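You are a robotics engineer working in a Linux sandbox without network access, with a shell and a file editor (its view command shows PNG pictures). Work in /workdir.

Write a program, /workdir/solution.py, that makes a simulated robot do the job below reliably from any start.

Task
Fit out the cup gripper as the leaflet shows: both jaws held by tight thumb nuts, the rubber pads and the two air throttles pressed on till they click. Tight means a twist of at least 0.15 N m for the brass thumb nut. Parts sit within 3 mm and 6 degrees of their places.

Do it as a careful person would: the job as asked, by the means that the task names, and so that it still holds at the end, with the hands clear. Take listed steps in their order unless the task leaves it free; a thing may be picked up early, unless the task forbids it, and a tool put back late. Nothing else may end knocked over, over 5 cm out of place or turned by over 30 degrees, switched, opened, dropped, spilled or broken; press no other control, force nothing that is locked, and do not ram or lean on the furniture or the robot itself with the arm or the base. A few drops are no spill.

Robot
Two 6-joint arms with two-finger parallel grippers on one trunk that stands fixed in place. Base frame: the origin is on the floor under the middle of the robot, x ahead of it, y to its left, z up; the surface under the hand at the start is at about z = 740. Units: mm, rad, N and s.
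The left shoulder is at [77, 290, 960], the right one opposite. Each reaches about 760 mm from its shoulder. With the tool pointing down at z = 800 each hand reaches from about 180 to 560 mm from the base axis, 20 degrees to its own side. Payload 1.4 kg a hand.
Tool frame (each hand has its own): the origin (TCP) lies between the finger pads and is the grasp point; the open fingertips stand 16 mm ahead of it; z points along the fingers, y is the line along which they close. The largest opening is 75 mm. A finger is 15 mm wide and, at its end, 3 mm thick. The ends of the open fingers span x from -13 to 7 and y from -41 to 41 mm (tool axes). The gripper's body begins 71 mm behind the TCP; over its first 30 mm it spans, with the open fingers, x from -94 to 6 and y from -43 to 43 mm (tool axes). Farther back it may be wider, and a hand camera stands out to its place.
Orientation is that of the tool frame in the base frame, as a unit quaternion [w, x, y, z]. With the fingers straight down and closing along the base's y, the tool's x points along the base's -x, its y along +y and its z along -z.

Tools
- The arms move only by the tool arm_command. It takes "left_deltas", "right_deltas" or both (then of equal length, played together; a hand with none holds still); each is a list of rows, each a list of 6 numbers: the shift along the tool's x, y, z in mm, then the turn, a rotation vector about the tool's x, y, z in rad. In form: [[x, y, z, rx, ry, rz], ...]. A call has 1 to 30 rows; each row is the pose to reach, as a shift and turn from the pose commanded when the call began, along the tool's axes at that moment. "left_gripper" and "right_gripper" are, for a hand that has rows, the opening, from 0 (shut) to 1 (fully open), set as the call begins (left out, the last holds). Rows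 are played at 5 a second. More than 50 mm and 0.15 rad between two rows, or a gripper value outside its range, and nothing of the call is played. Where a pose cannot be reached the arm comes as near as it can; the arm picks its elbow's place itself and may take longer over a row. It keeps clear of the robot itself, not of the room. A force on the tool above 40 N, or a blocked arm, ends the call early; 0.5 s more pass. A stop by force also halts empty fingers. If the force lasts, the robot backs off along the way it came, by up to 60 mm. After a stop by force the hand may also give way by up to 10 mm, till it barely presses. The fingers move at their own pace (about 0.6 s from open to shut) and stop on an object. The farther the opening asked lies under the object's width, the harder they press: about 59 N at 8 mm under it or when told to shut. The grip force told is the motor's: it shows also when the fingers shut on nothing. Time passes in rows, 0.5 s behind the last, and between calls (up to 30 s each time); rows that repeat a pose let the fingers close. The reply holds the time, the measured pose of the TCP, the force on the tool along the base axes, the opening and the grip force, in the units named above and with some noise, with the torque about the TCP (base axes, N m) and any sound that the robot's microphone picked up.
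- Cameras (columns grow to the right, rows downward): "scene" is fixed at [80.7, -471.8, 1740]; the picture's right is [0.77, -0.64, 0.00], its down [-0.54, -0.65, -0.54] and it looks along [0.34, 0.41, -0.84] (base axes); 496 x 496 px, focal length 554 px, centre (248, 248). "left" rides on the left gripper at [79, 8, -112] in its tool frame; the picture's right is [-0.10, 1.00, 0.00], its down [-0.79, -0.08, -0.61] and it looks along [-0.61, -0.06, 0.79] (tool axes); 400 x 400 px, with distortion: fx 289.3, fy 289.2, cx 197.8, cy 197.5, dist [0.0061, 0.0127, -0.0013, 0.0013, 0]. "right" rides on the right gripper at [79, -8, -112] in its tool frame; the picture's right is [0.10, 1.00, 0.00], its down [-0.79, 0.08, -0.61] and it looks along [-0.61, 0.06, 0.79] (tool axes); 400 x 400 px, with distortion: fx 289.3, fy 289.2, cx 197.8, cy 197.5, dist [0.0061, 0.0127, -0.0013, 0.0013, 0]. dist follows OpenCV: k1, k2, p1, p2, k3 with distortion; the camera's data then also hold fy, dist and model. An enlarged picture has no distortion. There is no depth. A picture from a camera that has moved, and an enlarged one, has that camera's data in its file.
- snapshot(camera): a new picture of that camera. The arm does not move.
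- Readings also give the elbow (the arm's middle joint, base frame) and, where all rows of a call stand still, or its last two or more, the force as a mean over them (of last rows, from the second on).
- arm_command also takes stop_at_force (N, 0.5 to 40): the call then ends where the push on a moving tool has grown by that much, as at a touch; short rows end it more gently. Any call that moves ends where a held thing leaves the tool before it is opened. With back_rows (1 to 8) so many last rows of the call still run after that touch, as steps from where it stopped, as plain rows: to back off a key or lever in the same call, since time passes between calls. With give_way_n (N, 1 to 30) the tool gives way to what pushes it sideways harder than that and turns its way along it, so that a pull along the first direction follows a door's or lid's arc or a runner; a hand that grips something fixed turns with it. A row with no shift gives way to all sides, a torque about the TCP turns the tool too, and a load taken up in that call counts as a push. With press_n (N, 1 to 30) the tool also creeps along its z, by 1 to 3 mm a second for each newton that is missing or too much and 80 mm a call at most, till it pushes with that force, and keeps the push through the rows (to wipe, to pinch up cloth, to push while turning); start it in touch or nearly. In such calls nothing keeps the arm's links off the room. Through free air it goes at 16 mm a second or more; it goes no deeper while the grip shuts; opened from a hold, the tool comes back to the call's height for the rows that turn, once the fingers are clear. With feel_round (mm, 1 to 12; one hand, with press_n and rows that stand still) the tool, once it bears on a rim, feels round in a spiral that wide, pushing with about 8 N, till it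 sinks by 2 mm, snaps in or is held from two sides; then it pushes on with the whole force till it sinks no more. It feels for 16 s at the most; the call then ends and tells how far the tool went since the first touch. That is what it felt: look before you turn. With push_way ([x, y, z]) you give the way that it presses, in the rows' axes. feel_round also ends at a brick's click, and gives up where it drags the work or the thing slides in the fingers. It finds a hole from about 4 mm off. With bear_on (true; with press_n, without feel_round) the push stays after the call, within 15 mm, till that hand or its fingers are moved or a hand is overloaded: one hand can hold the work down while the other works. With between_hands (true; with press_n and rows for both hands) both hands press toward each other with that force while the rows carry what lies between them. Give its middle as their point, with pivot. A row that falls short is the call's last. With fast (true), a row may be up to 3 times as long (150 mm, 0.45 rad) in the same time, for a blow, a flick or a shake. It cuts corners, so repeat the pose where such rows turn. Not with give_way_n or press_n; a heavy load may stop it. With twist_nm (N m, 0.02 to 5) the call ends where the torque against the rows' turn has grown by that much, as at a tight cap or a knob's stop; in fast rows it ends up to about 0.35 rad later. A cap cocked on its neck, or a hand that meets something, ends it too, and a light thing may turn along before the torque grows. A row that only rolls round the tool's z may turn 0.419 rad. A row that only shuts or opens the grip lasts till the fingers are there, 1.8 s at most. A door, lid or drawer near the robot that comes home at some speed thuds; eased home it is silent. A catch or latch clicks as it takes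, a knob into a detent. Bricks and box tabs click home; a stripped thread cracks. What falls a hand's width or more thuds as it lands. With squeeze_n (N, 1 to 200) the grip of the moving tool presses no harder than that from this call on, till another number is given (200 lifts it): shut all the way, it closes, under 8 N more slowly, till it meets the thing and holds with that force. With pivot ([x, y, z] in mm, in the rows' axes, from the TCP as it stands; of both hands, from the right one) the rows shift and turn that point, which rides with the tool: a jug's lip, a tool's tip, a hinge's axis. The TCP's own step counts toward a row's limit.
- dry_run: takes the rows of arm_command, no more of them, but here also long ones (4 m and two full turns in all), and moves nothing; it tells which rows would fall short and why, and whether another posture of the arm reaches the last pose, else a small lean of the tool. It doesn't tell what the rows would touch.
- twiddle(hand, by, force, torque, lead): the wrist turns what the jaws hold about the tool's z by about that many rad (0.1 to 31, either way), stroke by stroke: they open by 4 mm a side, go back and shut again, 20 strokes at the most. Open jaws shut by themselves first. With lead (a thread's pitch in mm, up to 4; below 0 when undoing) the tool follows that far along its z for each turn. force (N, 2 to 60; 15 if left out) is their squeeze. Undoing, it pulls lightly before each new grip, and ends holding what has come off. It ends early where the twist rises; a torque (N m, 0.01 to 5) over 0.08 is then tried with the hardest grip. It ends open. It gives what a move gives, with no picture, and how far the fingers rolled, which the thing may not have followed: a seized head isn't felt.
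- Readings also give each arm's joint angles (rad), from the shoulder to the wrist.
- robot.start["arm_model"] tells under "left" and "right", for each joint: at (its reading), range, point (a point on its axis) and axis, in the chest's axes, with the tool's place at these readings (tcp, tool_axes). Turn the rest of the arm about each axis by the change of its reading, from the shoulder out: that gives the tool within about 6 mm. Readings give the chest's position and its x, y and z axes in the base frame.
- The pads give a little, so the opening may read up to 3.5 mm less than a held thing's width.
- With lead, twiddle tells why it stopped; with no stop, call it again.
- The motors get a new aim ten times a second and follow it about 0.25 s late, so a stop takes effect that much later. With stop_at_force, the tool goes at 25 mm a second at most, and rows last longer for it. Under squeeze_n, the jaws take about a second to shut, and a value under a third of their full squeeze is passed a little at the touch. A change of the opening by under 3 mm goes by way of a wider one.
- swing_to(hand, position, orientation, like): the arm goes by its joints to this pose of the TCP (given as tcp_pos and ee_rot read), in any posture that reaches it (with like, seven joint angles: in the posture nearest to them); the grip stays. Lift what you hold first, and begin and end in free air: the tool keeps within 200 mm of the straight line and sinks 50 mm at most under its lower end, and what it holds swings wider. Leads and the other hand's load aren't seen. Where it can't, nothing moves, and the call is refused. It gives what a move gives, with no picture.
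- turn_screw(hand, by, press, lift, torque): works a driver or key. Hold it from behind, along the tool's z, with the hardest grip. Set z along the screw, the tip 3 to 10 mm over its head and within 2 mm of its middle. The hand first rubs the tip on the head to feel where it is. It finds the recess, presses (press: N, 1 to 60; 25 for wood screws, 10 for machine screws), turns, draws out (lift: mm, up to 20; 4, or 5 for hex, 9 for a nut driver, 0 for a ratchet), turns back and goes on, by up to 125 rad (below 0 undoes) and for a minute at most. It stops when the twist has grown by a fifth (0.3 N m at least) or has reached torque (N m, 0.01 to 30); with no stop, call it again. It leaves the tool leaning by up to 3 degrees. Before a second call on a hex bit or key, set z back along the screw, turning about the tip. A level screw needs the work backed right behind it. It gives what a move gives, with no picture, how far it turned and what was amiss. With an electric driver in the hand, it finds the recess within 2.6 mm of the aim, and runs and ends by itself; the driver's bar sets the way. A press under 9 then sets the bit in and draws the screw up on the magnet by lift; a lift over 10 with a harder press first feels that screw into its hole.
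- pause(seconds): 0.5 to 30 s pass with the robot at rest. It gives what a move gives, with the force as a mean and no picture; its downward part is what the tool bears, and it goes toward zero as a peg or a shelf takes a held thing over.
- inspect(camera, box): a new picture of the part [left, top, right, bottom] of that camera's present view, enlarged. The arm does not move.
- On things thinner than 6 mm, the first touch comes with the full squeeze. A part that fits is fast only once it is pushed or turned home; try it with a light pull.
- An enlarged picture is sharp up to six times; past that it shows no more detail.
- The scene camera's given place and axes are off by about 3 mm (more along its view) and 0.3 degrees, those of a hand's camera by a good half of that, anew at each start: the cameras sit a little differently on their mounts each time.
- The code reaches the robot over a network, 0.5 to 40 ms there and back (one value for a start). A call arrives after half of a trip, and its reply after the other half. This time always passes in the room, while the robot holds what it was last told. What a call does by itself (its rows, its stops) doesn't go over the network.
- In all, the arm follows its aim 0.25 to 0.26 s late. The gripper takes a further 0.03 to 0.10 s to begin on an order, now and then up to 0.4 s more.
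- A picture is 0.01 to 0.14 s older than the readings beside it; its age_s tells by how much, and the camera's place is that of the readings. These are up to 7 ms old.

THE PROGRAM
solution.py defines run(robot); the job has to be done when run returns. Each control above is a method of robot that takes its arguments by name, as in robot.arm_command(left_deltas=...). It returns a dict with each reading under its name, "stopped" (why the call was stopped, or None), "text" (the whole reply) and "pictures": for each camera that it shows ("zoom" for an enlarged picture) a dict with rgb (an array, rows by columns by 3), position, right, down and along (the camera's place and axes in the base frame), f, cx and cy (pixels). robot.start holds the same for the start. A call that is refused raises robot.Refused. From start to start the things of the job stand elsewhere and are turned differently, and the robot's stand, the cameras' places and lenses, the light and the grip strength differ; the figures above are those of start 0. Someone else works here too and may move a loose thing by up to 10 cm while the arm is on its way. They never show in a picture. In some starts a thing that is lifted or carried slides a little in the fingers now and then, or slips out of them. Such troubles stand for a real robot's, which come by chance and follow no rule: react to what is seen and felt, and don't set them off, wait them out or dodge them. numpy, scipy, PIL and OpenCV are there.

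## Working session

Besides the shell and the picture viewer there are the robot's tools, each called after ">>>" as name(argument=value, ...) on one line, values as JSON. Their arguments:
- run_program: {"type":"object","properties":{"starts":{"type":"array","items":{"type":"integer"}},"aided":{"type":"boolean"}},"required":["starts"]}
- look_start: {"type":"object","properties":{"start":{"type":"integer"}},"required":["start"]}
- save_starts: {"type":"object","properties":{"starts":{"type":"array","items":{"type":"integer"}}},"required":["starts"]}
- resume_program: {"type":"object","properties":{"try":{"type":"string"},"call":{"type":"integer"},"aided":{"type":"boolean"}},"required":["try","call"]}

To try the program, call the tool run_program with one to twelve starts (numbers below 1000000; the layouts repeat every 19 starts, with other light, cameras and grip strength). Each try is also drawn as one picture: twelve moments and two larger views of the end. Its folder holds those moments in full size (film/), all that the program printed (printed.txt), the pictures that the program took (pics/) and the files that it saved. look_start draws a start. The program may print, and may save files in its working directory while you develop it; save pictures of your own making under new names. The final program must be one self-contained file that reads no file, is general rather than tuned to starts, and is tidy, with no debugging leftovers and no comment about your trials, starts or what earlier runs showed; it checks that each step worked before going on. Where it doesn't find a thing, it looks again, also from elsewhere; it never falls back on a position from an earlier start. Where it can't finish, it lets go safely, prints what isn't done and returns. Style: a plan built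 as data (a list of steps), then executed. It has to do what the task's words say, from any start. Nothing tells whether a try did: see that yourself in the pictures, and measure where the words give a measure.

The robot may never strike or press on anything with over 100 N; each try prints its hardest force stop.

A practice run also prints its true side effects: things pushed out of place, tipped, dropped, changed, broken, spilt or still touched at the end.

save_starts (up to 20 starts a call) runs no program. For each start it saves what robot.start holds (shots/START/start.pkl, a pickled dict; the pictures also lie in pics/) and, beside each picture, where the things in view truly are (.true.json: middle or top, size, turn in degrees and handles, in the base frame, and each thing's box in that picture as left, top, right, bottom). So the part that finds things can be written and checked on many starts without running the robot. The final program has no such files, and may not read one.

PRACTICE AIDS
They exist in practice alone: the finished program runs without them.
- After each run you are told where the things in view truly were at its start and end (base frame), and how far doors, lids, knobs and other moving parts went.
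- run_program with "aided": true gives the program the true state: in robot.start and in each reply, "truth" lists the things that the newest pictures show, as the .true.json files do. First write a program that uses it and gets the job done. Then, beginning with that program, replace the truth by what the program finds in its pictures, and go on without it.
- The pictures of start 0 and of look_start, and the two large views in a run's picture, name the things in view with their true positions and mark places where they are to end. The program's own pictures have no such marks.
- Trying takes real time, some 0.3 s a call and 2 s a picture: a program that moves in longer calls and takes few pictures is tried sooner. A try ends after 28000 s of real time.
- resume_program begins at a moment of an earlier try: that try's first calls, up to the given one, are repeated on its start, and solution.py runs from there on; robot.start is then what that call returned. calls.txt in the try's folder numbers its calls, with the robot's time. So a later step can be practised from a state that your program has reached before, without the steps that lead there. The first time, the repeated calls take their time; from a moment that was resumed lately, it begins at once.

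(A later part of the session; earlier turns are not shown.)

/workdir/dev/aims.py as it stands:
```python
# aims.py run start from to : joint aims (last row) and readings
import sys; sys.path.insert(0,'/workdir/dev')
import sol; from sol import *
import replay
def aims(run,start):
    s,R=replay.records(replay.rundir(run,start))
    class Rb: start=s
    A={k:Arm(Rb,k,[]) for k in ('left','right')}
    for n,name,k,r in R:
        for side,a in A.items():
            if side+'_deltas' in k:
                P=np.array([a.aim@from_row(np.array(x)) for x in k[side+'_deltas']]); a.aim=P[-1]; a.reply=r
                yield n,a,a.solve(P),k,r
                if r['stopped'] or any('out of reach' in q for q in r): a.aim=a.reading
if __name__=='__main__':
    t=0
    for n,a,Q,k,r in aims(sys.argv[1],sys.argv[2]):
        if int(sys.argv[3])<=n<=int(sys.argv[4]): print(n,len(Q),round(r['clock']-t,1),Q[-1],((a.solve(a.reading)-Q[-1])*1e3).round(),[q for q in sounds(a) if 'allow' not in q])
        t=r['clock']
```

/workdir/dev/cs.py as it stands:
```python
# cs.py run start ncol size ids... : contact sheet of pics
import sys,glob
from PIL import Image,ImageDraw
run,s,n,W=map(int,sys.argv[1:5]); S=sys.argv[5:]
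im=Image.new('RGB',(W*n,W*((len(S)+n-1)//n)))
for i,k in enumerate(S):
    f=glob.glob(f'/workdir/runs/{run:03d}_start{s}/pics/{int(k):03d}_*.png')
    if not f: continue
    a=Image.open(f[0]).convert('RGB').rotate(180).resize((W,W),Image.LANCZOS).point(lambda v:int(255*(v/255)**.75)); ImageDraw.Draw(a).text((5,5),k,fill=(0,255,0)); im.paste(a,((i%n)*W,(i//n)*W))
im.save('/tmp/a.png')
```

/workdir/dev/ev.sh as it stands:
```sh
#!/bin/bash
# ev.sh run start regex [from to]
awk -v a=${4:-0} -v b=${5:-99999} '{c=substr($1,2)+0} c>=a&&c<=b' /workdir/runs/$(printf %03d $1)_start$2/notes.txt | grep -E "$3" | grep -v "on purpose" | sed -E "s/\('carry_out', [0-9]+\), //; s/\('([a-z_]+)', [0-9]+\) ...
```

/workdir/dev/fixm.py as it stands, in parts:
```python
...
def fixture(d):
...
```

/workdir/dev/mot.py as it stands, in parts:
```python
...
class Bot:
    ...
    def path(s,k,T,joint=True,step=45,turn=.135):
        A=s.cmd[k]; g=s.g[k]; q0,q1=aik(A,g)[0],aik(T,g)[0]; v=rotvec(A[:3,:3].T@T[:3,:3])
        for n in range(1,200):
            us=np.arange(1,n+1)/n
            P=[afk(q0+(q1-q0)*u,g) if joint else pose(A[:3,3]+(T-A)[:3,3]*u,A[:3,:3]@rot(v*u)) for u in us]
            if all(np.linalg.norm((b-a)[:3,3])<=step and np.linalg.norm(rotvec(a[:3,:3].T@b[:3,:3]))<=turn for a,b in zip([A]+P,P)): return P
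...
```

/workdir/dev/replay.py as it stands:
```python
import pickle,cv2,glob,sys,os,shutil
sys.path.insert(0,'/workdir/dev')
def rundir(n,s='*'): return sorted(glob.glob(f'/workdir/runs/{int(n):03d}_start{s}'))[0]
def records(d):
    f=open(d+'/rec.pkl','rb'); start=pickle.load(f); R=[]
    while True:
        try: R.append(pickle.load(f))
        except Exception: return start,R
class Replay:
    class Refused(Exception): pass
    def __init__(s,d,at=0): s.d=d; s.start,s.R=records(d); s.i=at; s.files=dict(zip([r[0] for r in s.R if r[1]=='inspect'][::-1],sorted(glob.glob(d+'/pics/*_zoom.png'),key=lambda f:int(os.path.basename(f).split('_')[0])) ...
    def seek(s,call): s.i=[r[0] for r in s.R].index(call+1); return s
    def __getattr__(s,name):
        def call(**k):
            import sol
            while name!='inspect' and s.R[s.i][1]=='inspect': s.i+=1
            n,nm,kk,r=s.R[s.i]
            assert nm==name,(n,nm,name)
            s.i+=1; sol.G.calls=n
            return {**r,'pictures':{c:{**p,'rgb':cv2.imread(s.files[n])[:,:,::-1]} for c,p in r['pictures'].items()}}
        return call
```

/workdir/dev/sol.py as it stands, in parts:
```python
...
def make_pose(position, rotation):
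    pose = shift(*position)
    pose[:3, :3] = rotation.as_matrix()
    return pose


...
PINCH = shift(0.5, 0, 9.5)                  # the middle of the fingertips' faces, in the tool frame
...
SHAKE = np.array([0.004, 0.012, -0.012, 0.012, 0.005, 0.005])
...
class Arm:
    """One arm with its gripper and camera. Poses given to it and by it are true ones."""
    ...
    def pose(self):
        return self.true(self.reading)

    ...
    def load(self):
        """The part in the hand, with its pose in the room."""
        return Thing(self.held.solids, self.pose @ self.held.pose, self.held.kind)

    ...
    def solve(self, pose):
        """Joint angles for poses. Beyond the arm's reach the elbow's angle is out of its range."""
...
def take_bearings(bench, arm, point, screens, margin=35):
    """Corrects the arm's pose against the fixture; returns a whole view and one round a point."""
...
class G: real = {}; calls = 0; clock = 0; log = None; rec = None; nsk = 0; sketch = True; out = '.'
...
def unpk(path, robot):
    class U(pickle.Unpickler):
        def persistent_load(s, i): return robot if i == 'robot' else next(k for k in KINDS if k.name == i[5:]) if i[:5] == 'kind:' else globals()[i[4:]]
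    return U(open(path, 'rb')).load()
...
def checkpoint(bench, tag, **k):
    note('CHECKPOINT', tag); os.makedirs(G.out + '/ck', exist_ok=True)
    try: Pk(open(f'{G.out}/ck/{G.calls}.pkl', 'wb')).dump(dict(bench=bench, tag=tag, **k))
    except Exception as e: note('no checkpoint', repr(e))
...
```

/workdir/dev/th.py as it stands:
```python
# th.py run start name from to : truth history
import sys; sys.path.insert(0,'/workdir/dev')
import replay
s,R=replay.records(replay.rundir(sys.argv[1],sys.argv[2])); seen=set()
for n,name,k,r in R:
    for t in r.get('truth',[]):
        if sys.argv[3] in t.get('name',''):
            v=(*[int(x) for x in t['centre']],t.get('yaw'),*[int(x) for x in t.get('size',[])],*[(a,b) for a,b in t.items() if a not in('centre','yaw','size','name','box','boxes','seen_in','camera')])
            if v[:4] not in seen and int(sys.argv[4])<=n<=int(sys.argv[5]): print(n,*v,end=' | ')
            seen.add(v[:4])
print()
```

>>> run_program(starts=[60,79,98,117,59,61,63,64,66,67], aided=true)

```text
start 60: the program ran to its end; ended at 1084 s after 630 calls; force stops 0; side effects: none; picture: runs/033_start60/film.png
truly, at the start (base frame, mm): left gripper jaw middle [513.0, -176.0, 755.0], turned 85.0 degrees; right gripper jaw middle [619.0, 181.0, 755.0], turned 117.0 degrees; brass thumb nut middle [533.0, -298.0, 747.0], turned 63.0 degrees; brass thumb nut middle [449.0, -249.0, 747.0], turned 172.0 degrees; rubber grip pad middle [375.0, 396.0, 752.0], turned 160.0 degrees; rubber grip pad middle [430.0, 326.0, 752.0], turned 67.0 degrees; rubber grip pad middle [566.0, 367.0, 752.0], turned 28.0 degrees; rubber grip pad middle [690.0, 311.0, 752.0], turned 67.0 degrees; blue air throttle middle [485.0, -374.0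, 757.0], turned 99.0 degrees; red air throttle middle [765.0, -229.0, 757.0], turned 17.0 degrees
truly, at the end (base frame, mm): left gripper jaw middle [579.0, 59.0, 821.0], turned -90.0 degrees; right gripper jaw middle [579.0, -19.0, 821.0], turned -90.0 degrees; brass thumb nut middle [638.0, -13.0, 827.0], turned 103.0 degrees; brass thumb nut middle [638.0, 53.0, 827.0], turned -158.0 degrees; rubber grip pad middle [524.0, 59.0, 833.0], turned 136.0 degrees; rubber grip pad middle [574.0, 63.0, 833.0], turned 53.0 degrees; rubber grip pad middle [524.0, -20.0, 833.0], turned -6.0 degrees; rubber grip pad middle [574.0, -23.0, 833.0], turned 32.0 degrees; blue air throttle middle [690.0, 53.0, 820.0], turned 150.0 degrees; red air throttle middle [690.0, -13.0, 820.0], turned 41.0 degrees
The cup gripper is fitted out.

start 79: the program ran to its end; ended at 1637 s after 925 calls; force stops 0; side effects: none; picture: runs/033_start79/film.png
truly, at the start (base frame, mm): left gripper jaw middle [513.0, -176.0, 755.0], turned 85.0 degrees; right gripper jaw middle [619.0, 181.0, 755.0], turned 117.0 degrees; brass thumb nut middle [533.0, -298.0, 747.0], turned 63.0 degrees; brass thumb nut middle [449.0, -249.0, 747.0], turned 172.0 degrees; rubber grip pad middle [430.0, 326.0, 752.0], turned 67.0 degrees; rubber grip pad middle [566.0, 367.0, 752.0], turned 28.0 degrees; rubber grip pad middle [690.0, 311.0, 752.0], turned 67.0 degrees; blue air throttle middle [485.0, -374.0, 757.0], turned 99.0 degrees; red air throttle middle [765.0, -229.0, 757.0], turned 17.0 degrees
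truly, at the end (base frame, mm): left gripper jaw middle [578.0, 59.0, 821.0], turned -90.0 degrees; right gripper jaw middle [578.0, -19.0, 821.0], turned -90.0 degrees; brass thumb nut middle [638.0, -13.0, 827.0], turned 95.0 degrees; brass thumb nut middle [638.0, 53.0, 827.0], turned -144.0 degrees; rubber grip pad middle [523.0, 59.0, 833.0], turned 133.0 degrees; rubber grip pad middle [574.0, 63.0, 833.0], turned 44.0 degrees; rubber grip pad middle [523.0, -19.0, 833.0], turned 2.0 degrees; rubber grip pad middle [574.0, -23.0, 833.0], turned 39.0 degrees; blue air throttle middle [690.0, 53.0, 820.0], turned 148.0 degrees; red air throttle middle [690.0, -13.0, 820.0], turned 47.0 degrees
Setback: stopped in row 9 (left hand): the held thing left the tool; the commanded pose is now the measured one
Setback: the right jaw does not go on
Setback: the right jaw does not go on
Setback: stopped in row 15 (right hand): the held thing left the tool; the commanded pose is now the measured one
The cup gripper is fitted out.

start 98: the program ran to its end; ended at 1150 s after 635 calls; force stops 0; side effects: none; picture: runs/033_start98/film.png
truly, at the start (base frame, mm): left gripper jaw middle [513.0, -176.0, 755.0], turned 85.0 degrees; right gripper jaw middle [619.0, 181.0, 755.0], turned 117.0 degrees; brass thumb nut middle [533.0, -298.0, 747.0], turned 63.0 degrees; brass thumb nut middle [449.0, -249.0, 747.0], turned 172.0 degrees; rubber grip pad middle [375.0, 396.0, 752.0], turned 160.0 degrees; rubber grip pad middle [430.0, 326.0, 752.0], turned 67.0 degrees; rubber grip pad middle [566.0, 367.0, 752.0], turned 28.0 degrees; rubber grip pad middle [690.0, 311.0, 752.0], turned 67.0 degrees; blue air throttle middle [485.0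, -374.0, 757.0], turned 99.0 degrees; red air throttle middle [765.0, -229.0, 757.0], turned 17.0 degrees
truly, at the end (base frame, mm): left gripper jaw middle [579.0, 59.0, 821.0], turned -90.0 degrees; right gripper jaw middle [579.0, -19.0, 821.0], turned -90.0 degrees; brass thumb nut middle [638.0, -13.0, 827.0], turned 86.0 degrees; brass thumb nut middle [638.0, 53.0, 827.0], turned -157.0 degrees; rubber grip pad middle [523.0, 60.0, 833.0], turned 137.0 degrees; rubber grip pad middle [574.0, 63.0, 833.0], turned 44.0 degrees; rubber grip pad middle [523.0, -19.0, 833.0], turned -4.0 degrees; rubber grip pad middle [574.0, -22.0, 833.0], turned 40.0 degrees; blue air throttle middle [690.0, 53.0, 820.0], turned 149.0 degrees; red air throttle middle [690.0, -13.0, 820.0], turned 42.0 degrees
The cup gripper is fitted out.

start 117: the program ran to its end; ended at 1141 s after 641 calls; force stops 1, the hardest at 40 N; side effects: none; picture: runs/033_start117/film.png
truly, at the start (base frame, mm): left gripper jaw middle [513.0, -176.0, 755.0], turned 85.0 degrees; right gripper jaw middle [619.0, 181.0, 755.0], turned 117.0 degrees; brass thumb nut middle [533.0, -298.0, 747.0], turned 63.0 degrees; brass thumb nut middle [449.0, -249.0, 747.0], turned 172.0 degrees; rubber grip pad middle [375.0, 396.0, 752.0], turned 160.0 degrees; rubber grip pad middle [430.0, 326.0, 752.0], turned 67.0 degrees; rubber grip pad middle [566.0, 367.0, 752.0], turned 28.0 degrees; rubber grip pad middle [690.0, 311.0, 752.0], turned 67.0 degrees; blue air throttle middle [485.0, -374.0, 757.0], turned 99.0 degrees; red air throttle middle [765.0, -229.0, 757.0], turned 17.0 degrees
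truly, at the end (base frame, mm): left gripper jaw middle [578.0, 59.0, 821.0], turned -90.0 degrees; right gripper jaw middle [578.0, -19.0, 821.0], turned -90.0 degrees; brass thumb nut middle [638.0, -13.0, 827.0], turned 86.0 degrees; brass thumb nut middle [638.0, 53.0, 827.0], turned -152.0 degrees; rubber grip pad middle [523.0, 60.0, 833.0], turned 135.0 degrees; rubber grip pad middle [574.0, 63.0, 833.0], turned 34.0 degrees; rubber grip pad middle [523.0, -19.0, 833.0], turned -6.0 degrees; rubber grip pad middle [574.0, -22.0, 833.0], turned 18.0 degrees; blue air throttle middle [690.0, 53.0, 820.0], turned 153.0 degrees; red air throttle middle [690.0, -13.0, 820.0], turned 33.0 degrees
Setback: stopped in row 5 (left hand): the force on the tool passed its limit at 40 N (the readings are from after the stop); the commanded pose is now the measured one
The cup gripper is fitted out.

start 59: the program ran to its end; ended at 1413 s after 759 calls; force stops 0; side effects: none; picture: runs/033_start59/film.png
truly, at the start (base frame, mm): left gripper jaw middle [374.0, -43.0, 755.0], turned 54.0 degrees; right gripper jaw middle [412.0, 218.0, 755.0], turned -42.0 degrees; brass thumb nut middle [528.0, -119.0, 747.0], turned -177.0 degrees; brass thumb nut middle [387.0, -245.0, 747.0], turned 110.0 degrees; rubber grip pad middle [429.0, 316.0, 752.0], turned -95.0 degrees; rubber grip pad middle [497.0, 346.0, 752.0], turned -66.0 degrees; rubber grip pad middle [486.0, 529.0, 752.0], turned -44.0 degrees; rubber grip pad middle [619.0, 301.0, 752.0], turned 54.0 degrees; blue air throttle middle [429.0, -195.0, 757.0], turned -174.0 degrees; red air throttle middle [399.0, -150.0, 757.0], turned -116.0 degrees
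truly, at the end (base frame, mm): left gripper jaw middle [528.0, 109.0, 821.0], turned -90.0 degrees; right gripper jaw middle [528.0, 31.0, 821.0], turned -90.0 degrees; brass thumb nut middle [588.0, 103.0, 827.0], turned -126.0 degrees; brass thumb nut middle [588.0, 37.0, 827.0], turned 149.0 degrees; rubber grip pad middle [473.0, 31.0, 833.0], turned -124.0 degrees; rubber grip pad middle [524.0, 113.0, 833.0], turned -88.0 degrees; rubber grip pad middle [473.0, 109.0, 833.0], turned -98.0 degrees; rubber grip pad middle [524.0, 27.0, 833.0], turned 25.0 degrees; blue air throttle middle [640.0, 103.0, 820.0], turned -131.0 degrees; red air throttle middle [640.0, 37.0, 820.0], turned -59.0 degrees
Setback: the place of the thumb nut is out of reach with this grip
The cup gripper is fitted out.

start 61: the program ran to its end; ended at 931 s after 543 calls; force stops 0; side effects: none; picture: runs/033_start61/film.png
truly, at the start (base frame, mm): left gripper jaw middle [326.0, 41.0, 755.0], turned 153.0 degrees; right gripper jaw middle [477.0, 247.0, 755.0], turned 111.0 degrees; brass thumb nut middle [422.0, -74.0, 747.0], turned 12.0 degrees; brass thumb nut middle [295.0, -110.0, 747.0], turned 124.0 degrees; rubber grip pad middle [373.0, 371.0, 752.0], turned -171.0 degrees; rubber grip pad middle [533.0, 397.0, 752.0], turned -88.0 degrees; rubber grip pad middle [504.0, 351.0, 752.0], turned -139.0 degrees; rubber grip pad middle [578.0, 339.0, 752.0], turned -73.0 degrees; blue air throttle middle [667.0, -293.0, 757.0], turned 162.0 degrees; red air throttle middle [557.0, -170.0, 757.0], turned 117.0 degrees
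truly, at the end (base frame, mm): left gripper jaw middle [528.0, 159.0, 821.0], turned -90.0 degrees; right gripper jaw middle [528.0, 82.0, 821.0], turned -90.0 degrees; brass thumb nut middle [588.0, 153.0, 827.0], turned 63.0 degrees; brass thumb nut middle [588.0, 87.0, 827.0], turned -164.0 degrees; rubber grip pad middle [473.0, 159.0, 833.0], turned 176.0 degrees; rubber grip pad middle [524.0, 163.0, 833.0], turned -112.0 degrees; rubber grip pad middle [473.0, 81.0, 833.0], turned -139.0 degrees; rubber grip pad middle [524.0, 78.0, 833.0], turned -92.0 degrees; blue air throttle middle [640.0, 153.0, 820.0], turned -127.0 degrees; red air throttle middle [640.0, 87.0, 820.0], turned 176.0 degrees
The cup gripper is fitted out.

start 63: the program ran to its end; ended at 999 s after 619 calls; force stops 0; side effects: none; picture: runs/033_start63/film.png
truly, at the start (base frame, mm): left gripper jaw middle [393.0, -169.0, 755.0], turned -177.0 degrees; right gripper jaw middle [575.0, 172.0, 755.0], turned -153.0 degrees; brass thumb nut middle [534.0, -200.0, 747.0], turned -85.0 degrees; brass thumb nut middle [493.0, -324.0, 747.0], turned -125.0 degrees; rubber grip pad middle [477.0, 240.0, 752.0], turned -131.0 degrees; rubber grip pad middle [504.0, 330.0, 752.0], turned 22.0 degrees; rubber grip pad middle [453.0, 314.0, 752.0], turned -119.0 degrees; rubber grip pad middle [576.0, 272.0, 752.0], turned 97.0 degrees; blue air throttle middle [682.0, -360.0, 757.0], turned -76.0 degrees; red air throttle middle [687.0, -194.0, 757.0], turned -144.0 degrees
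truly, at the end (base frame, mm): left gripper jaw middle [528.0, 59.0, 821.0], turned -90.0 degrees; right gripper jaw middle [528.0, -18.0, 821.0], turned -90.0 degrees; brass thumb nut middle [588.0, 53.0, 827.0], turned -82.0 degrees; brass thumb nut middle [588.0, -13.0, 827.0], turned -94.0 degrees; rubber grip pad middle [524.0, -22.0, 833.0], turned -153.0 degrees; rubber grip pad middle [473.0, 59.0, 833.0], turned -1.0 degrees; rubber grip pad middle [524.0, 63.0, 833.0], turned -163.0 degrees; rubber grip pad middle [473.0, -19.0, 833.0], turned 71.0 degrees; blue air throttle middle [640.0, 53.0, 820.0], turned -23.0 degrees; red air throttle middle [640.0, -13.0, 820.0], turned -130.0 degrees
The cup gripper is fitted out.

start 64: the program ran to its end; ended at 1121 s after 649 calls; force stops 0; side effects: none; picture: runs/033_start64/film.png
truly, at the start (base frame, mm): left gripper jaw middle [379.0, -99.0, 755.0], turned 125.0 degrees; right gripper jaw middle [412.0, 112.0, 755.0], turned 35.0 degrees; brass thumb nut middle [450.0, -263.0, 747.0], turned 46.0 degrees; brass thumb nut middle [509.0, -217.0, 747.0], turned -19.0 degrees; rubber grip pad middle [469.0, 343.0, 752.0], turned 88.0 degrees; rubber grip pad middle [462.0, 294.0, 752.0], turned 74.0 degrees; rubber grip pad middle [668.0, 257.0, 752.0], turned 10.0 degrees; rubber grip pad middle [537.0, 201.0, 752.0], turned 62.0 degrees; blue air throttle middle [713.0, -301.0, 757.0], turned -40.0 degrees; red air throttle middle [551.0, -186.0, 757.0], turned -128.0 degrees
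truly, at the end (base frame, mm): left gripper jaw middle [528.0, 9.0, 821.0], turned -90.0 degrees; right gripper jaw middle [528.0, -69.0, 821.0], turned -90.0 degrees; brass thumb nut middle [588.0, -63.0, 827.0], turned 63.0 degrees; brass thumb nut middle [588.0, 3.0, 827.0], turned -14.0 degrees; rubber grip pad middle [473.0, 10.0, 833.0], turned 70.0 degrees; rubber grip pad middle [524.0, 13.0, 833.0], turned 44.0 degrees; rubber grip pad middle [473.0, -69.0, 833.0], turned -17.0 degrees; rubber grip pad middle [524.0, -73.0, 833.0], turned 37.0 degrees; blue air throttle middle [640.0, 3.0, 820.0], turned 7.0 degrees; red air throttle middle [640.0, -63.0, 820.0], turned -103.0 degrees
The cup gripper is fitted out.

start 66: the program ran to its end; ended at 1803 s after 388 calls; force stops 0; side effects: none; picture: runs/033_start66/film.png
truly, at the start (base frame, mm): left gripper jaw middle [376.0, -93.0, 755.0], turned 167.0 degrees; right gripper jaw middle [495.0, 145.0, 755.0], turned 19.0 degrees; brass thumb nut middle [505.0, -126.0, 747.0], turned 154.0 degrees; brass thumb nut middle [501.0, -258.0, 747.0], turned 130.0 degrees; rubber grip pad middle [553.0, 325.0, 752.0], turned 124.0 degrees; rubber grip pad middle [413.0, 75.0, 752.0], turned -65.0 degrees; rubber grip pad middle [438.0, 248.0, 752.0], turned 120.0 degrees; rubber grip pad middle [701.0, 175.0, 752.0], turned -76.0 degrees; blue air throttle middle [424.0, -308.0, 757.0], turned -124.0 degrees; red air throttle middle [626.0, -211.0, 757.0], turned -173.0 degrees
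truly, at the end (base frame, mm): left gripper jaw middle [528.0, 9.0, 821.0], turned -90.0 degrees; right gripper jaw middle [208.0, 137.0, 755.0], turned -4.0 degrees; brass thumb nut middle [505.0, -126.0, 747.0], turned 154.0 degrees; brass thumb nut middle [501.0, -258.0, 747.0], turned 130.0 degrees; rubber grip pad middle [553.0, 325.0, 752.0], turned 124.0 degrees; rubber grip pad middle [413.0, 75.0, 752.0], turned -65.0 degrees; rubber grip pad middle [438.0, 248.0, 752.0], turned 120.0 degrees; blue air throttle middle [424.0, -308.0, 757.0], turned -124.0 degrees; red air throttle middle [626.0, -211.0, 757.0], turned -173.0 degrees
Setback: the right jaw has slipped out of the fingers
Setback: stopped in row 1 (right hand): the held thing left the tool; the commanded pose is now the measured one
Setback: stopped in row 10 (right hand): the held thing left the tool; the commanded pose is now the measured one
Setback: left hand out of reach, approached as far as the arm can
Setback: no right jaw was found
Setback: no right jaw was found
Not done: right jaw, left thumb nut, right thumb nut, right inner pad, right outer pad, left inner pad, left outer pad, blue throttle, red throttle

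start 67: the program ran to its end; ended at 1012 s after 603 calls; force stops 0; side effects: none; picture: runs/033_start67/film.png
truly, at the start (base frame, mm): left gripper jaw middle [527.0, -132.0, 755.0], turned 82.0 degrees; right gripper jaw middle [300.0, 117.0, 755.0], turned 6.0 degrees; brass thumb nut middle [321.0, -297.0, 747.0], turned 175.0 degrees; brass thumb nut middle [486.0, -409.0, 747.0], turned -75.0 degrees; rubber grip pad middle [292.0, 316.0, 752.0], turned -140.0 degrees; rubber grip pad middle [491.0, 294.0, 752.0], turned -26.0 degrees; rubber grip pad middle [658.0, 381.0, 752.0], turned -105.0 degrees; rubber grip pad middle [448.0, 242.0, 752.0], turned -101.0 degrees; blue air throttle middle [744.0, -271.0, 757.0], turned -57.0 degrees
truly, at the end (base frame, mm): left gripper jaw middle [528.0, 59.0, 821.0], turned -90.0 degrees; right gripper jaw middle [529.0, -19.0, 821.0], turned -90.0 degrees; brass thumb nut middle [588.0, -13.0, 827.0], turned -35.0 degrees; rubber grip pad middle [473.0, 59.0, 833.0], turned 121.0 degrees; blue air throttle middle [640.0, 53.0, 820.0], turned -14.0 degrees; red air throttle middle [640.0, -13.0, 820.0], turned -142.0 degrees
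The cup gripper is fitted out.
```

```bash
cd /workdir; grep calib runs/033_start60/notes.txt | tail -1; dev/ev.sh 33 60 'CHECK' | tr '\n' ' ' | sed 's/CHECKPOINT//g'; echo; dev/ev.sh 33 60 'stroke|bearings|GAP|sight|lower' 270 440; dev/ev.sh 33 60 'swing' 345 362;  dev/ev.sh 33 60 'leg|bearings|sight|lower|held' 600 630
```

```text
[36 44s] calib [  0.73   0.31   6.19   2.31 -29.7    1.74] [-37.58   3.61  10.5   42.97  36.22  29.71] [609.1   10.51 740.     0.     0.    -0.02] [0.54 0.69 1.21 2.42 0.91 0.63]
[46 54s]  begin left jaw [89 123s]  begin right jaw [133 194s]  begin left thumb nut [220 411s]  near [283 487s]  begin right thumb nut [370 703s]  near [453 798s]  begin right inner pad [480 837s]  begin right outer pad [502 867s]  begin left inner pad [527 906s]  begin left outer pad [549 943s]  begin blue throttle [597 1028s]  begin red throttle [625 1075s]  end 
[282 484s] bearings 0.79 193 [0.08 1.16 0.63] [-2.81 5.34 2.89]
[282 484s] GAP -0.09 jaw [0.63 0.04 -14 1.01 -1.53 7.1 ]
[297 508s] bearings 0.76 705 [0.47 1.11 1.46] [2.49 -5.38 2.01]
[297 508s] sight [-1.86 -1.47 20 6.73 14 -12 ] F [0.1 0.1 0.2]
[300 513s] bearings 0.75 591 [0.24 -1.61 -0.12] [-1.5 2.44 -1.67]
[300 513s] sight [0.49 1.07 13 -3.26 -0.53 1.81] F [-4.1 -1.5 -0.3]
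[301 517s] lower 5.6 3.5 [-2.1 2.42 4.99 8.54 9.09 -1.59] F [-3.6 -2. 4.5]
[303 517s] bearings 0.76 463 [-0.78 0.69 -2.34] [1.27 1.87 -0.04]
[303 517s] sight [-2.87 1.33 7.41 5.38 10 -1.08] F [-3.6 -2. 4.5]
[304 520s] lower 7.41 0.0 [1.5 1.26 8.79 -3.08 -7.22 0.09] F [9.2 1.8 0.2]
[309 528s] stroke right 0.91 1.22 -0.17
[312 531s] bearings 0.81 473 [-0.22 -1.99 2.71] [-3.45 -3.36 -5.32]
[316 536s] bearings 0.83 418 [-0.47 0.52 -0.19] [-0.18 3.1 -1.22]
[316 536s] GAP 5.69 jaw [0.36 0.19 -14 -0.32 -1.41 7.73]
[343 619s] bearings 0.78 407 [-0.38 0.48 -0.13] [-1.12 0.54 3.68]
[343 619s] GAP 3.18 jaw [0.4 0.33 -14 -0.35 -1.59 6.37]
[370 703s] bearings 0.77 389 [0.38 -0.52 -0.02] [0.38 0.49 0.02]
[370 703s] GAP 0.71 jaw [0.4 0.41 -14 0.01 -2.12 4.6 ]
[345 627s] swing 1.22 [0.01 -0.02 0.01] [-2.7 -2.1 0. ] 29 0.2 [-1.15 0.84 -1.21 3.49 2.84 -1.56]
[346 630s] swing -0.17 [-0.01 -0.05 -0.01] [-3. -2.3 -0.9] 21 17 [-3.39 0.02 -1.05 1. 15 12 ]
[347 634s] swing 1.22 [0.01 0.01 -0.02] [-1.5 -0.9 0.2] 30 0.1 [-0.21 0.8 2.26 0.52 -2.6 -3.37]
[348 637s] swing -0.17 [0.04 -0.05 0.07] [-3.5 -2.6 0. ] 21 18 [-2.19 0.16 2.37 0.56 6.27 5.5 ]
[349 641s] swing 1.22 [-0.05 -0.02 0.01] [-1.8 0.1 0.2] 30 0.1 [-0.65 1.15 0.29 -0.29 2.24 -0.21]
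[350 644s] swing -0.17 [0.11 -0.03 0.07] [-6.6 -5.1 -0.5] 20 13 [-2.16 -0.39 -0.31 -3.2 10 8.13]
[351 648s] swing 1.22 [-0.01 0.05 0. ] [-3.6 -2.5 0. ] 30 0.1 [-0.26 0.99 -1.41 5.99 3.31 -0.38]
[352 650s] swing -0.17 [0.15 -0.03 0.03] [-2.7 -2.9 0.3] 20 14 [-2.58 0.72 -1.58 1.12 11 8.08]
[353 655s] swing 1.22 [-0.06 0.04 -0.02] [8.8 2.6 -0.3] 30 0.1 [-0.85 1.65 -2.72 5.03 5.14 -2.1 ]
[354 657s] swing -0.17 [0.1 -0.03 0.03] [-3.7 -2.3 0. ] 21 18 [-3.4 0.51 -3.96 1.8 15 10]
[355 662s] swing 1.22 [0.01 0.02 0.01] [-2.2 -0.6 0.3] 30 0.0 [0.33 -0.19 4.93 -5.1 -3.14 1.89]
[356 664s] swing -0.17 [-0.09 0.04 0.03] [-2.3 -1.5 -0.4] 21 18 [-1.4 0.11 4.53 3.89 0.25 9.4 ]
[357 669s] swing 1.22 [-0.05 0.06 -0.04] [7.7 2.7 0.9] 30 0.2 [-0.07 -0.51 3.24 -3.2 -3.36 -2.06]
[358 671s] swing -0.17 [0.06 -0.02 0.06] [-8.3 -5.1 1.1] 20 19 [-0.89 0.38 0.86 5.75 -2.37 5.79]
[359 675s] swing 1.22 [-0.02 -0.01 0.02] [1. 0.6 -0.8] 29 0.0 [0.93 -0.76 2.07 -2.87 -1.39 -0.12]
[360 678s] swing -0.17 [0.08 -0.04 0.04] [-2.9 -1.9 -0.4] 20 14 [-1.16 0.13 0.88 3.07 12 8.96]
[361 682s] swing 1.22 [0.02 0.02 -0.02] [1.4 0.5 -0.3] 30 0.0 [0.24 -1.27 1.71 -1.27 0.7 -0.71]
[362 685s] swing -0.17 [0.01 0.13 0.09] [4.3 4. 0. ] 20 14 [-2.27 1.54 2.31 3.41 4.75 9.17]
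[601 1038s] leg red throttle [400 15] 15 right tilt 0.95 at [0. 0. 18] 17 from [754 -241 740] 0.00 0.00 to [686 -23 802 ] 0.50 0.0 True
[613 1057s] held 0.67 0.85 [1. 0.06 -0.23 2.09 5.28 -0.97]
[616 1060s] bearings 0.78 526 [0.18 -2.03 1.92] [-1.89 -2.92 -5.53]
[616 1060s] held 0.80 0.81 [0.02 -0. -0.03 -0.01 0.08 0.01]
[616 1060s] sight [0.21 2.76 22 4.5 7.22 3.75] F [0.5 -0.1 0. ]
[619 1065s] bearings 0.8 498 [-0.04 0.62 -0.65] [-1.37 0.81 -1.67]
[619 1065s] held 0.77 0.79 [-0.08 0.03 -0. -0.78 3.93 0.42]
[619 1065s] sight [-0.07 0.68 17 -0.75 7.43 1.14] F [-3.5 -1.6 0.6]
[620 1072s] lower 3.0 3.5 [-0.86 0.61 -1.71 0.19 4.31 -2.03] F [1.9 0.9 1.1]
[625 1075s] bearings 0.81 544 [-0.57 1.02 0.76] [-2.1 0.52 5.88]
```

```bash
cd /workdir && ls runs/031_start60/pics | grep png | sed 's/_.*png//' | sort -n | awk '($1>180 && $1<470) || ($1>790 && $1<900)' | tr '\n' ' '; cat > dev/rebear.py <<'E'
# rebear.py checkpoint picdir side width ids... : bearings on pictures of a run without records
import sys; sys.path.insert(0,'/workdir/dev')
import sol,json,glob
from sol import *
from PIL import Image
G.log=sys.stdout; G.out='/tmp/o'; os.system('rm -rf /tmp/o; mkdir /tmp/o')
ck,D,side,width=sys.argv[1:5]
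class R:
    start=pickle.load(open(os.path.dirname(ck)+'/../rec.pkl','rb'))
    def inspect(s,**k): s.k+=1; return dict(pictures=dict(zoom=pic(s.k-1)))
def pic(k):
    p=json.load(open(f'{D}/pics/{k:03d}_zoom.json')); p['rgb']=np.array(Image.open(f'{D}/pics/{k:03d}_zoom.png').convert('RGB')); return p
r=R(); b=unpk(ck,r)['bench']; a=b.arms[side=='right']; m0=Arm(R,side,[]).mount; a.skew=np.eye(4)
for k in map(int,sys.argv[5:]):
    p=pic(k); T=make_pose(p['position'],Rotation.from_matrix(np.transpose([p[q] for q in('right','down','along')])))@inv(m0); G.calls=r.k=k
    a.reply={side+'_tcp_pos':T[:3,3],side+'_ee_rot':np.roll(Rotation.from_matrix(T[:3,:3]).as_quat(),1),side+'_width':float(width)}
    try: take_bearings(b,a,(a.pose@PINCH)[:3,3],[])
    except Setback as e: print(e)
    print('    pinch in fixture',(inv(b.fixture.pose)@a.pose@PINCH)[:3,3],'q',a.solve(T),'read',T[:3,3])
E
python3 dev/rebear.py runs/033_start60/ck/370.pkl runs/031_start60 right 30.4 429 433 462 491 629
```

```text
185 195 196 200 201 204 207 209 211 215 218 219 221 222 224 225 227 228 237 238 241 242 270 271 299 300 363 364 369 370 372 374 376 378 382 385 386 388 389 391 392 394 395 397 398 400 401 403 404 406 407 410 411 413 414 416 417 419 420 428 429 433 434 462 463 791 792 797 798 801 802 803 805 807 809 811 815 817 818 820 821 823 824 826 827 830 831 833 834 836 837 839 840 842 843 845 846 848 849 851 852 854 855 857 858 860 861 863 864 870 878 879 882 883 886 888 890 892 896 898 899 Traceback (most recent call last):
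  File "/workdir/dev/rebear.py", line 17, in <module>
    try: take_bearings(b,a,(a.pose@PINCH)[:3,3],[])
         ~~~~~~~~~~~~~^^^^^^^^^^^^^^^^^^^^^^^^^^^^^
  File "/workdir/dev/sol.py", line 1343, in take_bearings
    views = [arm.look(), arm.look(point[None], margin)]
                         ~~~~~~~~^^^^^^^^^^^^^^^^^^^^^
  File "/workdir/dev/sol.py", line 873, in look
    reply = self.robot.inspect(camera=self.side, box=np.r_[middle - half, middle + half].tolist())
  File "/workdir/dev/rebear.py", line 10, in inspect
    def inspect(s,**k): s.k+=1; return dict(pictures=dict(zoom=pic(s.k-1)))
                                                               ~~~^^^^^^^
  File "/workdir/dev/rebear.py", line 12, in pic
    p=json.load(open(f'{D}/pics/{k:03d}_zoom.json')); p['rgb']=np.array(Image.open(f'{D}/pics/{k:03d}_zoom.png').convert('RGB')); return p
                ~~~~^^^^^^^^^^^^^^^^^^^^^^^^^^^^^^^
FileNotFoundError: [Errno 2] No such file or directory: 'runs/031_start60/pics/430_zoom.json'
```

```bash
cd /workdir && python3 dev/rebear.py runs/033_start60/ck/370.pkl runs/031_start60 right 30.4 428 433 462 491 629; python3 dev/cs.py 31 60 6 260 386 389 392 395 398 401 404 407 410 413 416 419
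```

```text
[428 0s] bearings 0.75 495 [ 0.36 -1.45  2.06] [-2.99 -2.55 -4.88]
    pinch in fixture [ 21.78 -24.21 109.16] q [ 0.49  0.91  1.21  0.06  0.01 -0.07] read [626.63   0.65 871.13]
[433 0s] bearings 0.77 403 [-0.87  1.38 -0.31] [-0.12  1.82  0.56]
    pinch in fixture [ 24.73 -30.29  95.48] q [ 0.48  0.93  1.24 -0.    0.01 -0.07] read [628.8   -4.12 857.15]
[462 0s] bearings 0.72 400 [0.17 0.17 0.44] [0.03 0.37 0.88]
    pinch in fixture [ 22.84 -29.66  91.13] q [ 0.49  0.93  1.25 -0.01 -0.   -0.07] read [627.1   -3.22 853.24]
[491 0s] bearings 0.78 359 [-0.73  0.5   0.15] [-1.3   0.46  1.18]
    pinch in fixture [ 24.45 -29.16  88.56] q [ 0.49  0.94  1.24 -0.01 -0.   -0.07] read [627.95  -2.2  850.83]
[629 0s] bearings 0.74 374 [ 0.15 -0.74 -0.05] [-0.4   0.3  -2.29]
    pinch in fixture [ 24.95 -29.08  89.94] q [ 0.49  0.94  1.23  0.01  0.01 -0.08] read [628.75  -2.87 852.13]
```

View /tmp/a.png

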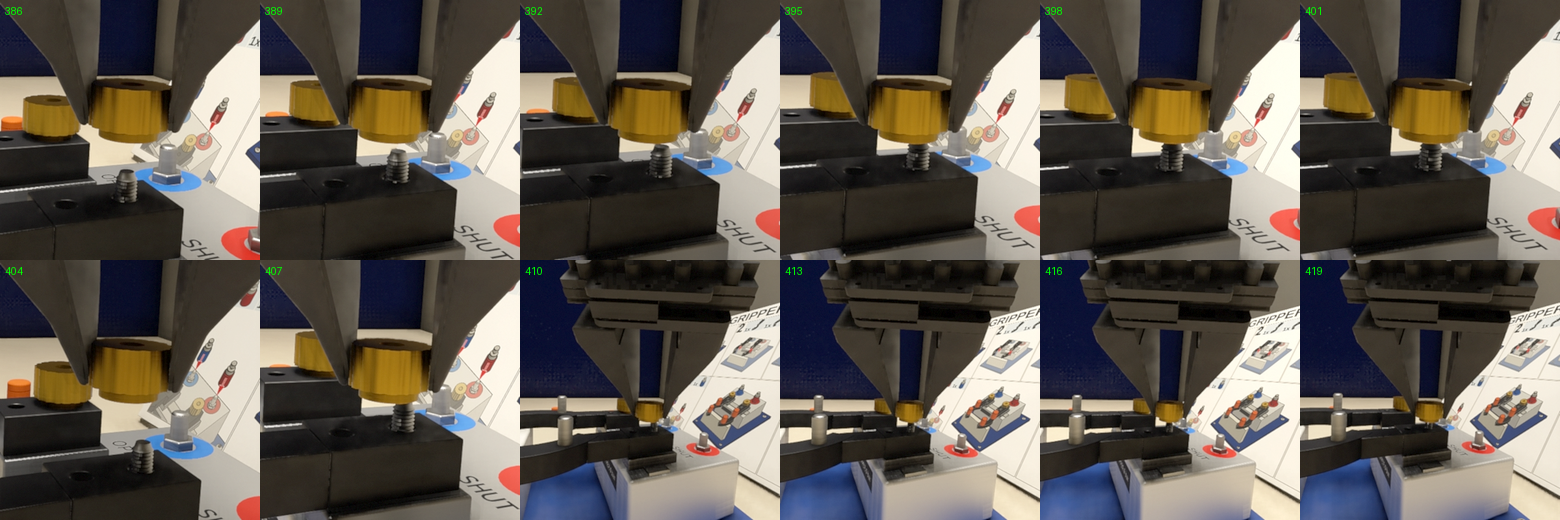

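```bash
cd /workdir && cat > /tmp/f2.py <<'E'
import sys; sys.path.insert(0,'/workdir/dev')
from aims import *
for run,st in (('33','117'),('33','79'),('33','66'),('33','59')):
    acc={'left':[],'right':[]}; print('==',st)
    def flush():
        for s in acc:
            if acc[s]: print('   ',s,len(acc[s]),'pos',np.median(acc[s],0)[:3],'q',np.median(acc[s],0)[3:].round()); acc[s]=[]
    for n,a,Q,k,r in aims(run,st):
        if r['stopped'] or any('out of reach' in q for q in r): flush(); print(n,a.side,str(r['stopped'])[:60]); continue
        if len(Q)>=10 and not k.get('fast') and abs(Q[-2]-Q[-1]+.17*SHAKE).max()<1e-3: acc[a.side].append(np.r_[(a.reading-a.aim)[:3,3],(a.solve(a.reading)-Q[-1])*1e3])
    flush()
E
python3 /tmp/f2.py
```

```text
== 117
    left 8 pos [-0.36  0.35 -0.55] q [ 1.  1.  0.  1. -1. -0.]
    right 6 pos [-0.8   0.09 -1.25] q [ 1.  2. -1.  3. -1. -0.]
157 left stopped in row 5 (left hand): the force on the tool passed i
    left 21 pos [-0.85 -0.04  0.5 ] q [-0. -3.  3.  3. -0. -0.]
    right 9 pos [ 0.22  1.45 -0.87] q [  2.   6. -10.   7.  -1.   1.]
== 79
    left 1 pos [ 0.35  0.57 -0.66] q [ 1.  2.  0. -1.  0. -1.]
    right 2 pos [0.07 0.24 0.9 ] q [ 0. -3.  0.  1. -1.  2.]
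77 left stopped in row 9 (left hand): the held thing left the tool; 
    left 10 pos [ 0.2   0.37 -0.14] q [ 1. -1. -1.  1. -1. -0.]
    right 25 pos [-3.82  2.36 -2.58] q [ 6. -2.  6. -2.  3.  3.]
302 right stopped in row 15 (right hand): the held thing left the tool
    left 34 pos [-1.96 -0.73 -0.31] q [-1. -4.  8. -1. -0. -2.]
    right 14 pos [-0.24  0.31 -1.63] q [ 1.  3. -2.  6. -0.  2.]
== 66
    left 4 pos [-0.16  0.15 -1.1 ] q [-0.  1.  2. -2.  1.  1.]
    right 1 pos [-0.67  0.04 -0.19] q [ 1. -0.  1. -1.  0.  0.]
120 left stopped in row 1 (right hand): the held thing left the tool;
    right 4 pos [-0.85 -2.03 -3.33] q [-0.  5.  7. -5.  0.  1.]
150 right stopped in row 10 (right hand): the held thing left the tool
175 left None
== 59
    left 44 pos [ 1.11 -0.12 -0.85] q [ 0.  6. -7.  3. -0.  1.]
    right 3 pos [ 0.   -0.26 -1.24] q [ 0.  1. -2.  0. -1.  1.]
```

```bash
cd /workdir && dev/ev.sh 33 66 'leg|SETBACK|found right jaw|gone|implaus|HEARD|trouble|gripped' 75 200; python3 dev/th.py 33 66 'right gripper jaw' 70 200; dev/ev.sh 33 66 'cpu|SETBACK' 200 400
```

```text
[84 101s] leg right jaw [175 161 8.21 170] 8.21 left tilt 0.1 at [-11 0. 10] 23 from [471 206 741] 1.92 0.01 to [284 59 740 ] 1.57 0.0 False
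[86 105s] leg right jaw [175 161 8.21 170] 8.21 left tilt 0.1 at [-11 0. 10] 23 from [471 206 741] 1.92 0.01 to [284 59 740 ] 1.57 0.0 False
[93 114s] found right jaw [430 163 753] 1.87 lean 0.01
[97 141s] leg right jaw [167 11 8.17 17] 8.16 left tilt 0.1 at [-11 0. 10] 23 from [407 219 741] 1.86 0.01 to [284 109 740 ] 1.57 0.0 False
[99 144s] leg right jaw [167 11 8.17 17] 8.16 left tilt 0.1 at [-11 0. 10] 23 from [407 219 741] 1.86 0.01 to [284 109 740 ] 1.57 0.0 False
[104 153s] gripped 23 55
[111 164s] leg right jaw [175 3.55] 3.55 right tilt 0.6 at [-11 0. 12] 23 from [284 109 740 ] 1.57 0.0 to [593 -54 805 ] 0.01 0.0 True
[117 180s] gripped 22 56
[119 181s] SETBACK the right jaw has slipped out of the fingers [seat_jaw bring fetch pick check_grip]
[120 182s] trouble stopped in row 1 (right hand): the held thing left the tool None [1.1 0.2 -0.7] [-0.53 0.06 0. 1.83 1.14 1.57 0.02]
[120 182s] SETBACK stopped in row 1 (right hand): the held thing left the tool [grip rest play]
[133 200s] found right jaw [289 47 754 ] 1.53 lean 0.00
[136 222s] leg right jaw [175 3.48] 3.47 right tilt 0.6 at [-11 0. 12] 23 from [284 107 741] 1.53 0.01 to [593 -54 805 ] 0.01 0.0 True
[147 244s] gripped 23 56
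[150 248s] HEARD thud
[150 248s] trouble stopped in row 10 (right hand): the held thing left the tool None [0.9 -0.5 0.3] [0.84 0.52 0. 1.59 0.49 1.46 -0.19]
[150 248s] SETBACK stopped in row 10 (right hand): the held thing left the tool [seat_jaw bring travel move play]
[173 415s] found right jaw [205 143 752 ] 1.50 lean 0.00
[175 440s] trouble left hand out of reach, approached as far as the arm can row 14 (row 14: the arm would meet the robot's body; short by 6.0 mm and 0.03 rad) [0.6 0.2 -0
[175 440s] SETBACK left hand out of reach, approached as far as the arm can [seat_jaw bring fetch find look_over look_from_above travel move play]
87 429 158 755 16.0 35 142 30 ('tilt', 0) ('foot_top_z', [740.0, 770.0]) | 105 427 159 775 16.0 35 142 30 ('tilt', 1) ('foot_top_z', [760.0, 791.0]) | 107 289 46 777 -1.0 35 142 30 ('tilt', 1) ('foot_top_z', [761.0, 793.0]) | 109 290 47 755 -1.0 35 142 30 ('tilt', 0) ('foot_top_z', [740.0, 771.0]) | 118 286 46 755 -3.0 35 142 30 ('tilt', 0) ('foot_top_z', [740.0, 770.0]) | 147 285 46 755 -2.0 35 142 30 ('tilt', 0) ('foot_top_z', [740.0, 770.0]) | 148 282 41 771 -2.0 35 142 30 ('tilt', 1) ('foot_top_z', [755.0, 787.0]) | 150 208 137 755 -4.0 35 142 30 ('tilt', 0) ('foot_top_z', [740.0, 770.0]) | 
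[286 1126s] SETBACK no right jaw was found [seat_jaw bring fetch find]
[383 1786s] SETBACK no right jaw was found [seat_jaw bring fetch find]
[388 1803s] cpu 1492 {'arm_command': 618, 'swing_to': 3, 'inspect': 765}
```

```bash
cd /workdir && grep calib runs/033_start59/notes.txt | tail -1; dev/ev.sh 33 59 'CHECK' | tr '\n' ' ' | sed 's/CHECKPOINT//g'; echo;  dev/ev.sh 33 59 'leg thumb|SETBACK|stroke|GAP|askew' ; dev/ev.sh 33 117 'leg|sight|lower|trouble|pull|swing' 136 158
```

```text
[41 46s] calib [ 23.26   3.76  17.68  81.42  -3.18 -44.12] [ 25.5   -5.05  24.55  18.58 -29.65   7.81] [546.    78.36 740.     0.     0.     0.02] [1.5  1.91 1.58 1.   0.68 1.08]
[61 63s]  begin left jaw [107 143s]  begin right jaw [134 180s]  begin left thumb nut [214 376s]  near [250 419s]  begin right thumb nut [279 471s]  begin right thumb nut [363 675s]  near [428 753s]  begin right inner pad [457 792s]  begin right outer pad [482 826s]  begin left inner pad [509 864s]  begin left outer pad [552 927s]  begin blue throttle [726 1352s]  begin red throttle [754 1401s]  end 
[141 188s] leg thumb nut [5.37 11] 5.37 left tilt 0.66 at [0. 0. 12] 21 from [513 -112 740] -0.58 0.03 to [570 111 819 ] 0.72 0.0 True
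[164 224s] stroke left 0.66 0.69 -1.57
[171 231s] GAP 6.12 jaw [-0.08 -0.15 -13 0.75 3.52 2.04]
[188 290s] GAP 3.73 jaw [0.36 -0.4 -14 -0.46 1.17 6.44]
[205 350s] GAP 1.48 jaw [-0.06 -0.22 -13 0.52 1.54 3.46]
[214 376s] GAP 0.51 jaw [0.39 -0.44 -14 0.36 0.73 6.08]
[249 417s] GAP 0.19 jaw [0.32 -0.42 -14 0.03 1.02 5.87]
[254 425s] leg thumb nut [6.28 8.76] 6.27 left tilt 0.70 at [0. 0. 12] 21 from [374 -240 740] -1.01 0.05 to [572 45 819 ] 0.54 0.0 True
[268 450s] SETBACK the place of the thumb nut is out of reach with this grip [screw_on start_nut bring line_up]
[286 480s] leg thumb nut [5.22 8.9 ] 5.22 left tilt 0.6 at [0. 0. 12] 21 from [339 -102 740] -0.86 0.00 to [572 45 819 ] 0.37 0.0 True
[314 523s] stroke left 0.74 0.52 -1.39
[321 531s] GAP 5.98 jaw [0.16 -0.45 -14 -0.77 2.82 -0.4 ]
[342 603s] GAP 3.44 jaw [0.29 -0.55 -14 -0.79 1.65 3.3 ]
[363 675s] GAP 0.89 jaw [0.33 -0.58 -13 -1.27 0.88 4.65]
[427 748s] GAP 0.31 jaw [0.07 -0.46 -13 -1.75 2.96 -0.18]
[137 202s] sight [0.59 -0.11 0.6 1.51 -1.03 0.89] F [-3.2 -2.4 3.4]
[138 204s] lower 0 0.0 [0.95 0.67 3.02 2.06 -5.55 -0.86] F [7.4 4.4 0.8]
[145 211s] leg thumb nut [10 13 18 12 ] 10 left tilt 0.87 at [0. 0. 12] 21 from [434 -256 740] -1.03 0.02 to [634 41 819 ] 0.33 0.0 True
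[156 233s] sight [-3.01 -3.9 20 8.2 4.12 -12] F [-5.7 4.4 -1.1]
[157 235s] trouble stopped in row 5 (left hand): the force on the tool passed its limit at 40 N (the readings are from after the stop) None [-0.4 1.9 -0.6] [0.54 1.14 0. 
[158 237s] pull [-0.48 0.37 23 ] [-1.2 0.7 -0.3]
```

```bash
cd /workdir && python3 dev/aims.py 33 117 153 158; grep -E "^\[157 " runs/033_start117/notes.txt | cut -c130-; dev/ev.sh 33 117 'bearings|held' 150 158;  python3 dev/th.py 33 117 'nut' 150 160; echo; dev/ev.sh 33 59 'bearings|held|sight' 260 268; python3 dev/aims.py 33 59 262 268;  dev/ev.sh 33 59 'leg|bearings|held|sight|lower|pull' 552 615
```

```text
154 17 4.2 [-0.55  1.14  0.71  0.62  0.66 -0.66] [-3.  5. -7.  7. -2.  4.] []
157 13 2.2 [-0.54  1.13  0.76  0.59  0.66 -0.67] [ 2.  7. -2.  2.  5.  4.] []
158 6 1.7 [-0.54  1.13  0.68  0.68  0.66 -0.66] [-0.  7. -8.  8.  1. -2.] []
stop); the commanded pose is now the measured one None [-0.4  1.9 -0.6] [0.54 1.14 0.   0.75 0.59 2.23 0.66]
stop); the commanded pose is now the measured one [('carry_out', 1702), ('screw_on', 1605), ('start_nut', 1540), ('bring', 1431), ('line_up', 1390), ('move', 830), ('play', 827)]
[153 228s] held 0.79 0.80 [-0.01 -0. -0.01 0.02 0.61 -0.01]
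[156 233s] bearings 0.78 166 [0.39 3.17 0.13] [-3.39 -0.67 6.69]
[156 233s] held 0.84 0.85 [-0.03 -0.09 -0.06 -0.57 0.62 0.34]
151 450 -249 747 171.0 21 22 14 ('tilt', 0) ('foot_top_z', [740.0, 754.0]) | 152 447 -246 762 171.0 21 22 14 ('tilt', 1) ('foot_top_z', [755.0, 770.0]) | 154 637 49 846 -106.0 21 22 14 ('tilt', 1) ('foot_top_z', [839.0, 853.0]) | 157 640 59 835 -104.0 21 22 14 ('tilt', 1) ('foot_top_z', [828.0, 843.0]) | 158 639 59 858 -104.0 21 22 14 ('tilt', 1) ('foot_top_z', [850.0, 865.0]) | 159 635 60 877 -104.0 21 22 14 ('tilt', 1) ('foot_top_z', [870.0, 885.0]) | 160 634 60 879 -104.0 21 22 14 ('tilt', 1) ('foot_top_z', [872.0, 886.0]) | 

[262 440s] held 0.76 0.70 [0.03 -0. 0.06 -0. 0.19 0. ]
[265 445s] bearings 0.62 599 [5.02 -4.38 5.23] [-10 -6.14 1.76]
[265 445s] held 0.82 0.83 [0.01 -0. -0.01 -0. -0.05 0. ]
[265 445s] sight [-5.94 7.17 13 10 1.43 -9.41] F [-7.1 6.3 -1.1]
[268 450s] bearings 0.75 567 [7.55 -2.82 1.71] [0.99 -0.36 4.81]
[268 450s] held 0.83 0.81 [0.01 0. -0.01 0. -0.09 -0. ]
[268 450s] sight [-6.2 9.34 10 5.53 3.57 -6.65] F [-2.3 2.1 -0.9]
263 18 4.4 [-0.61  1.13  0.6   0.99  0.63 -0.99] [ -4.  -3.  14. -14.  -3.   3.] []
266 16 5.3 [-0.61  1.19  0.5   1.03  0.63 -0.99] [ 0. -4. -8. -0. -1.  3.] []
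[552 927s] bearings 0.84 877 [1. -0.43 1.61] [-0.01 -3.2 -0.48]
```

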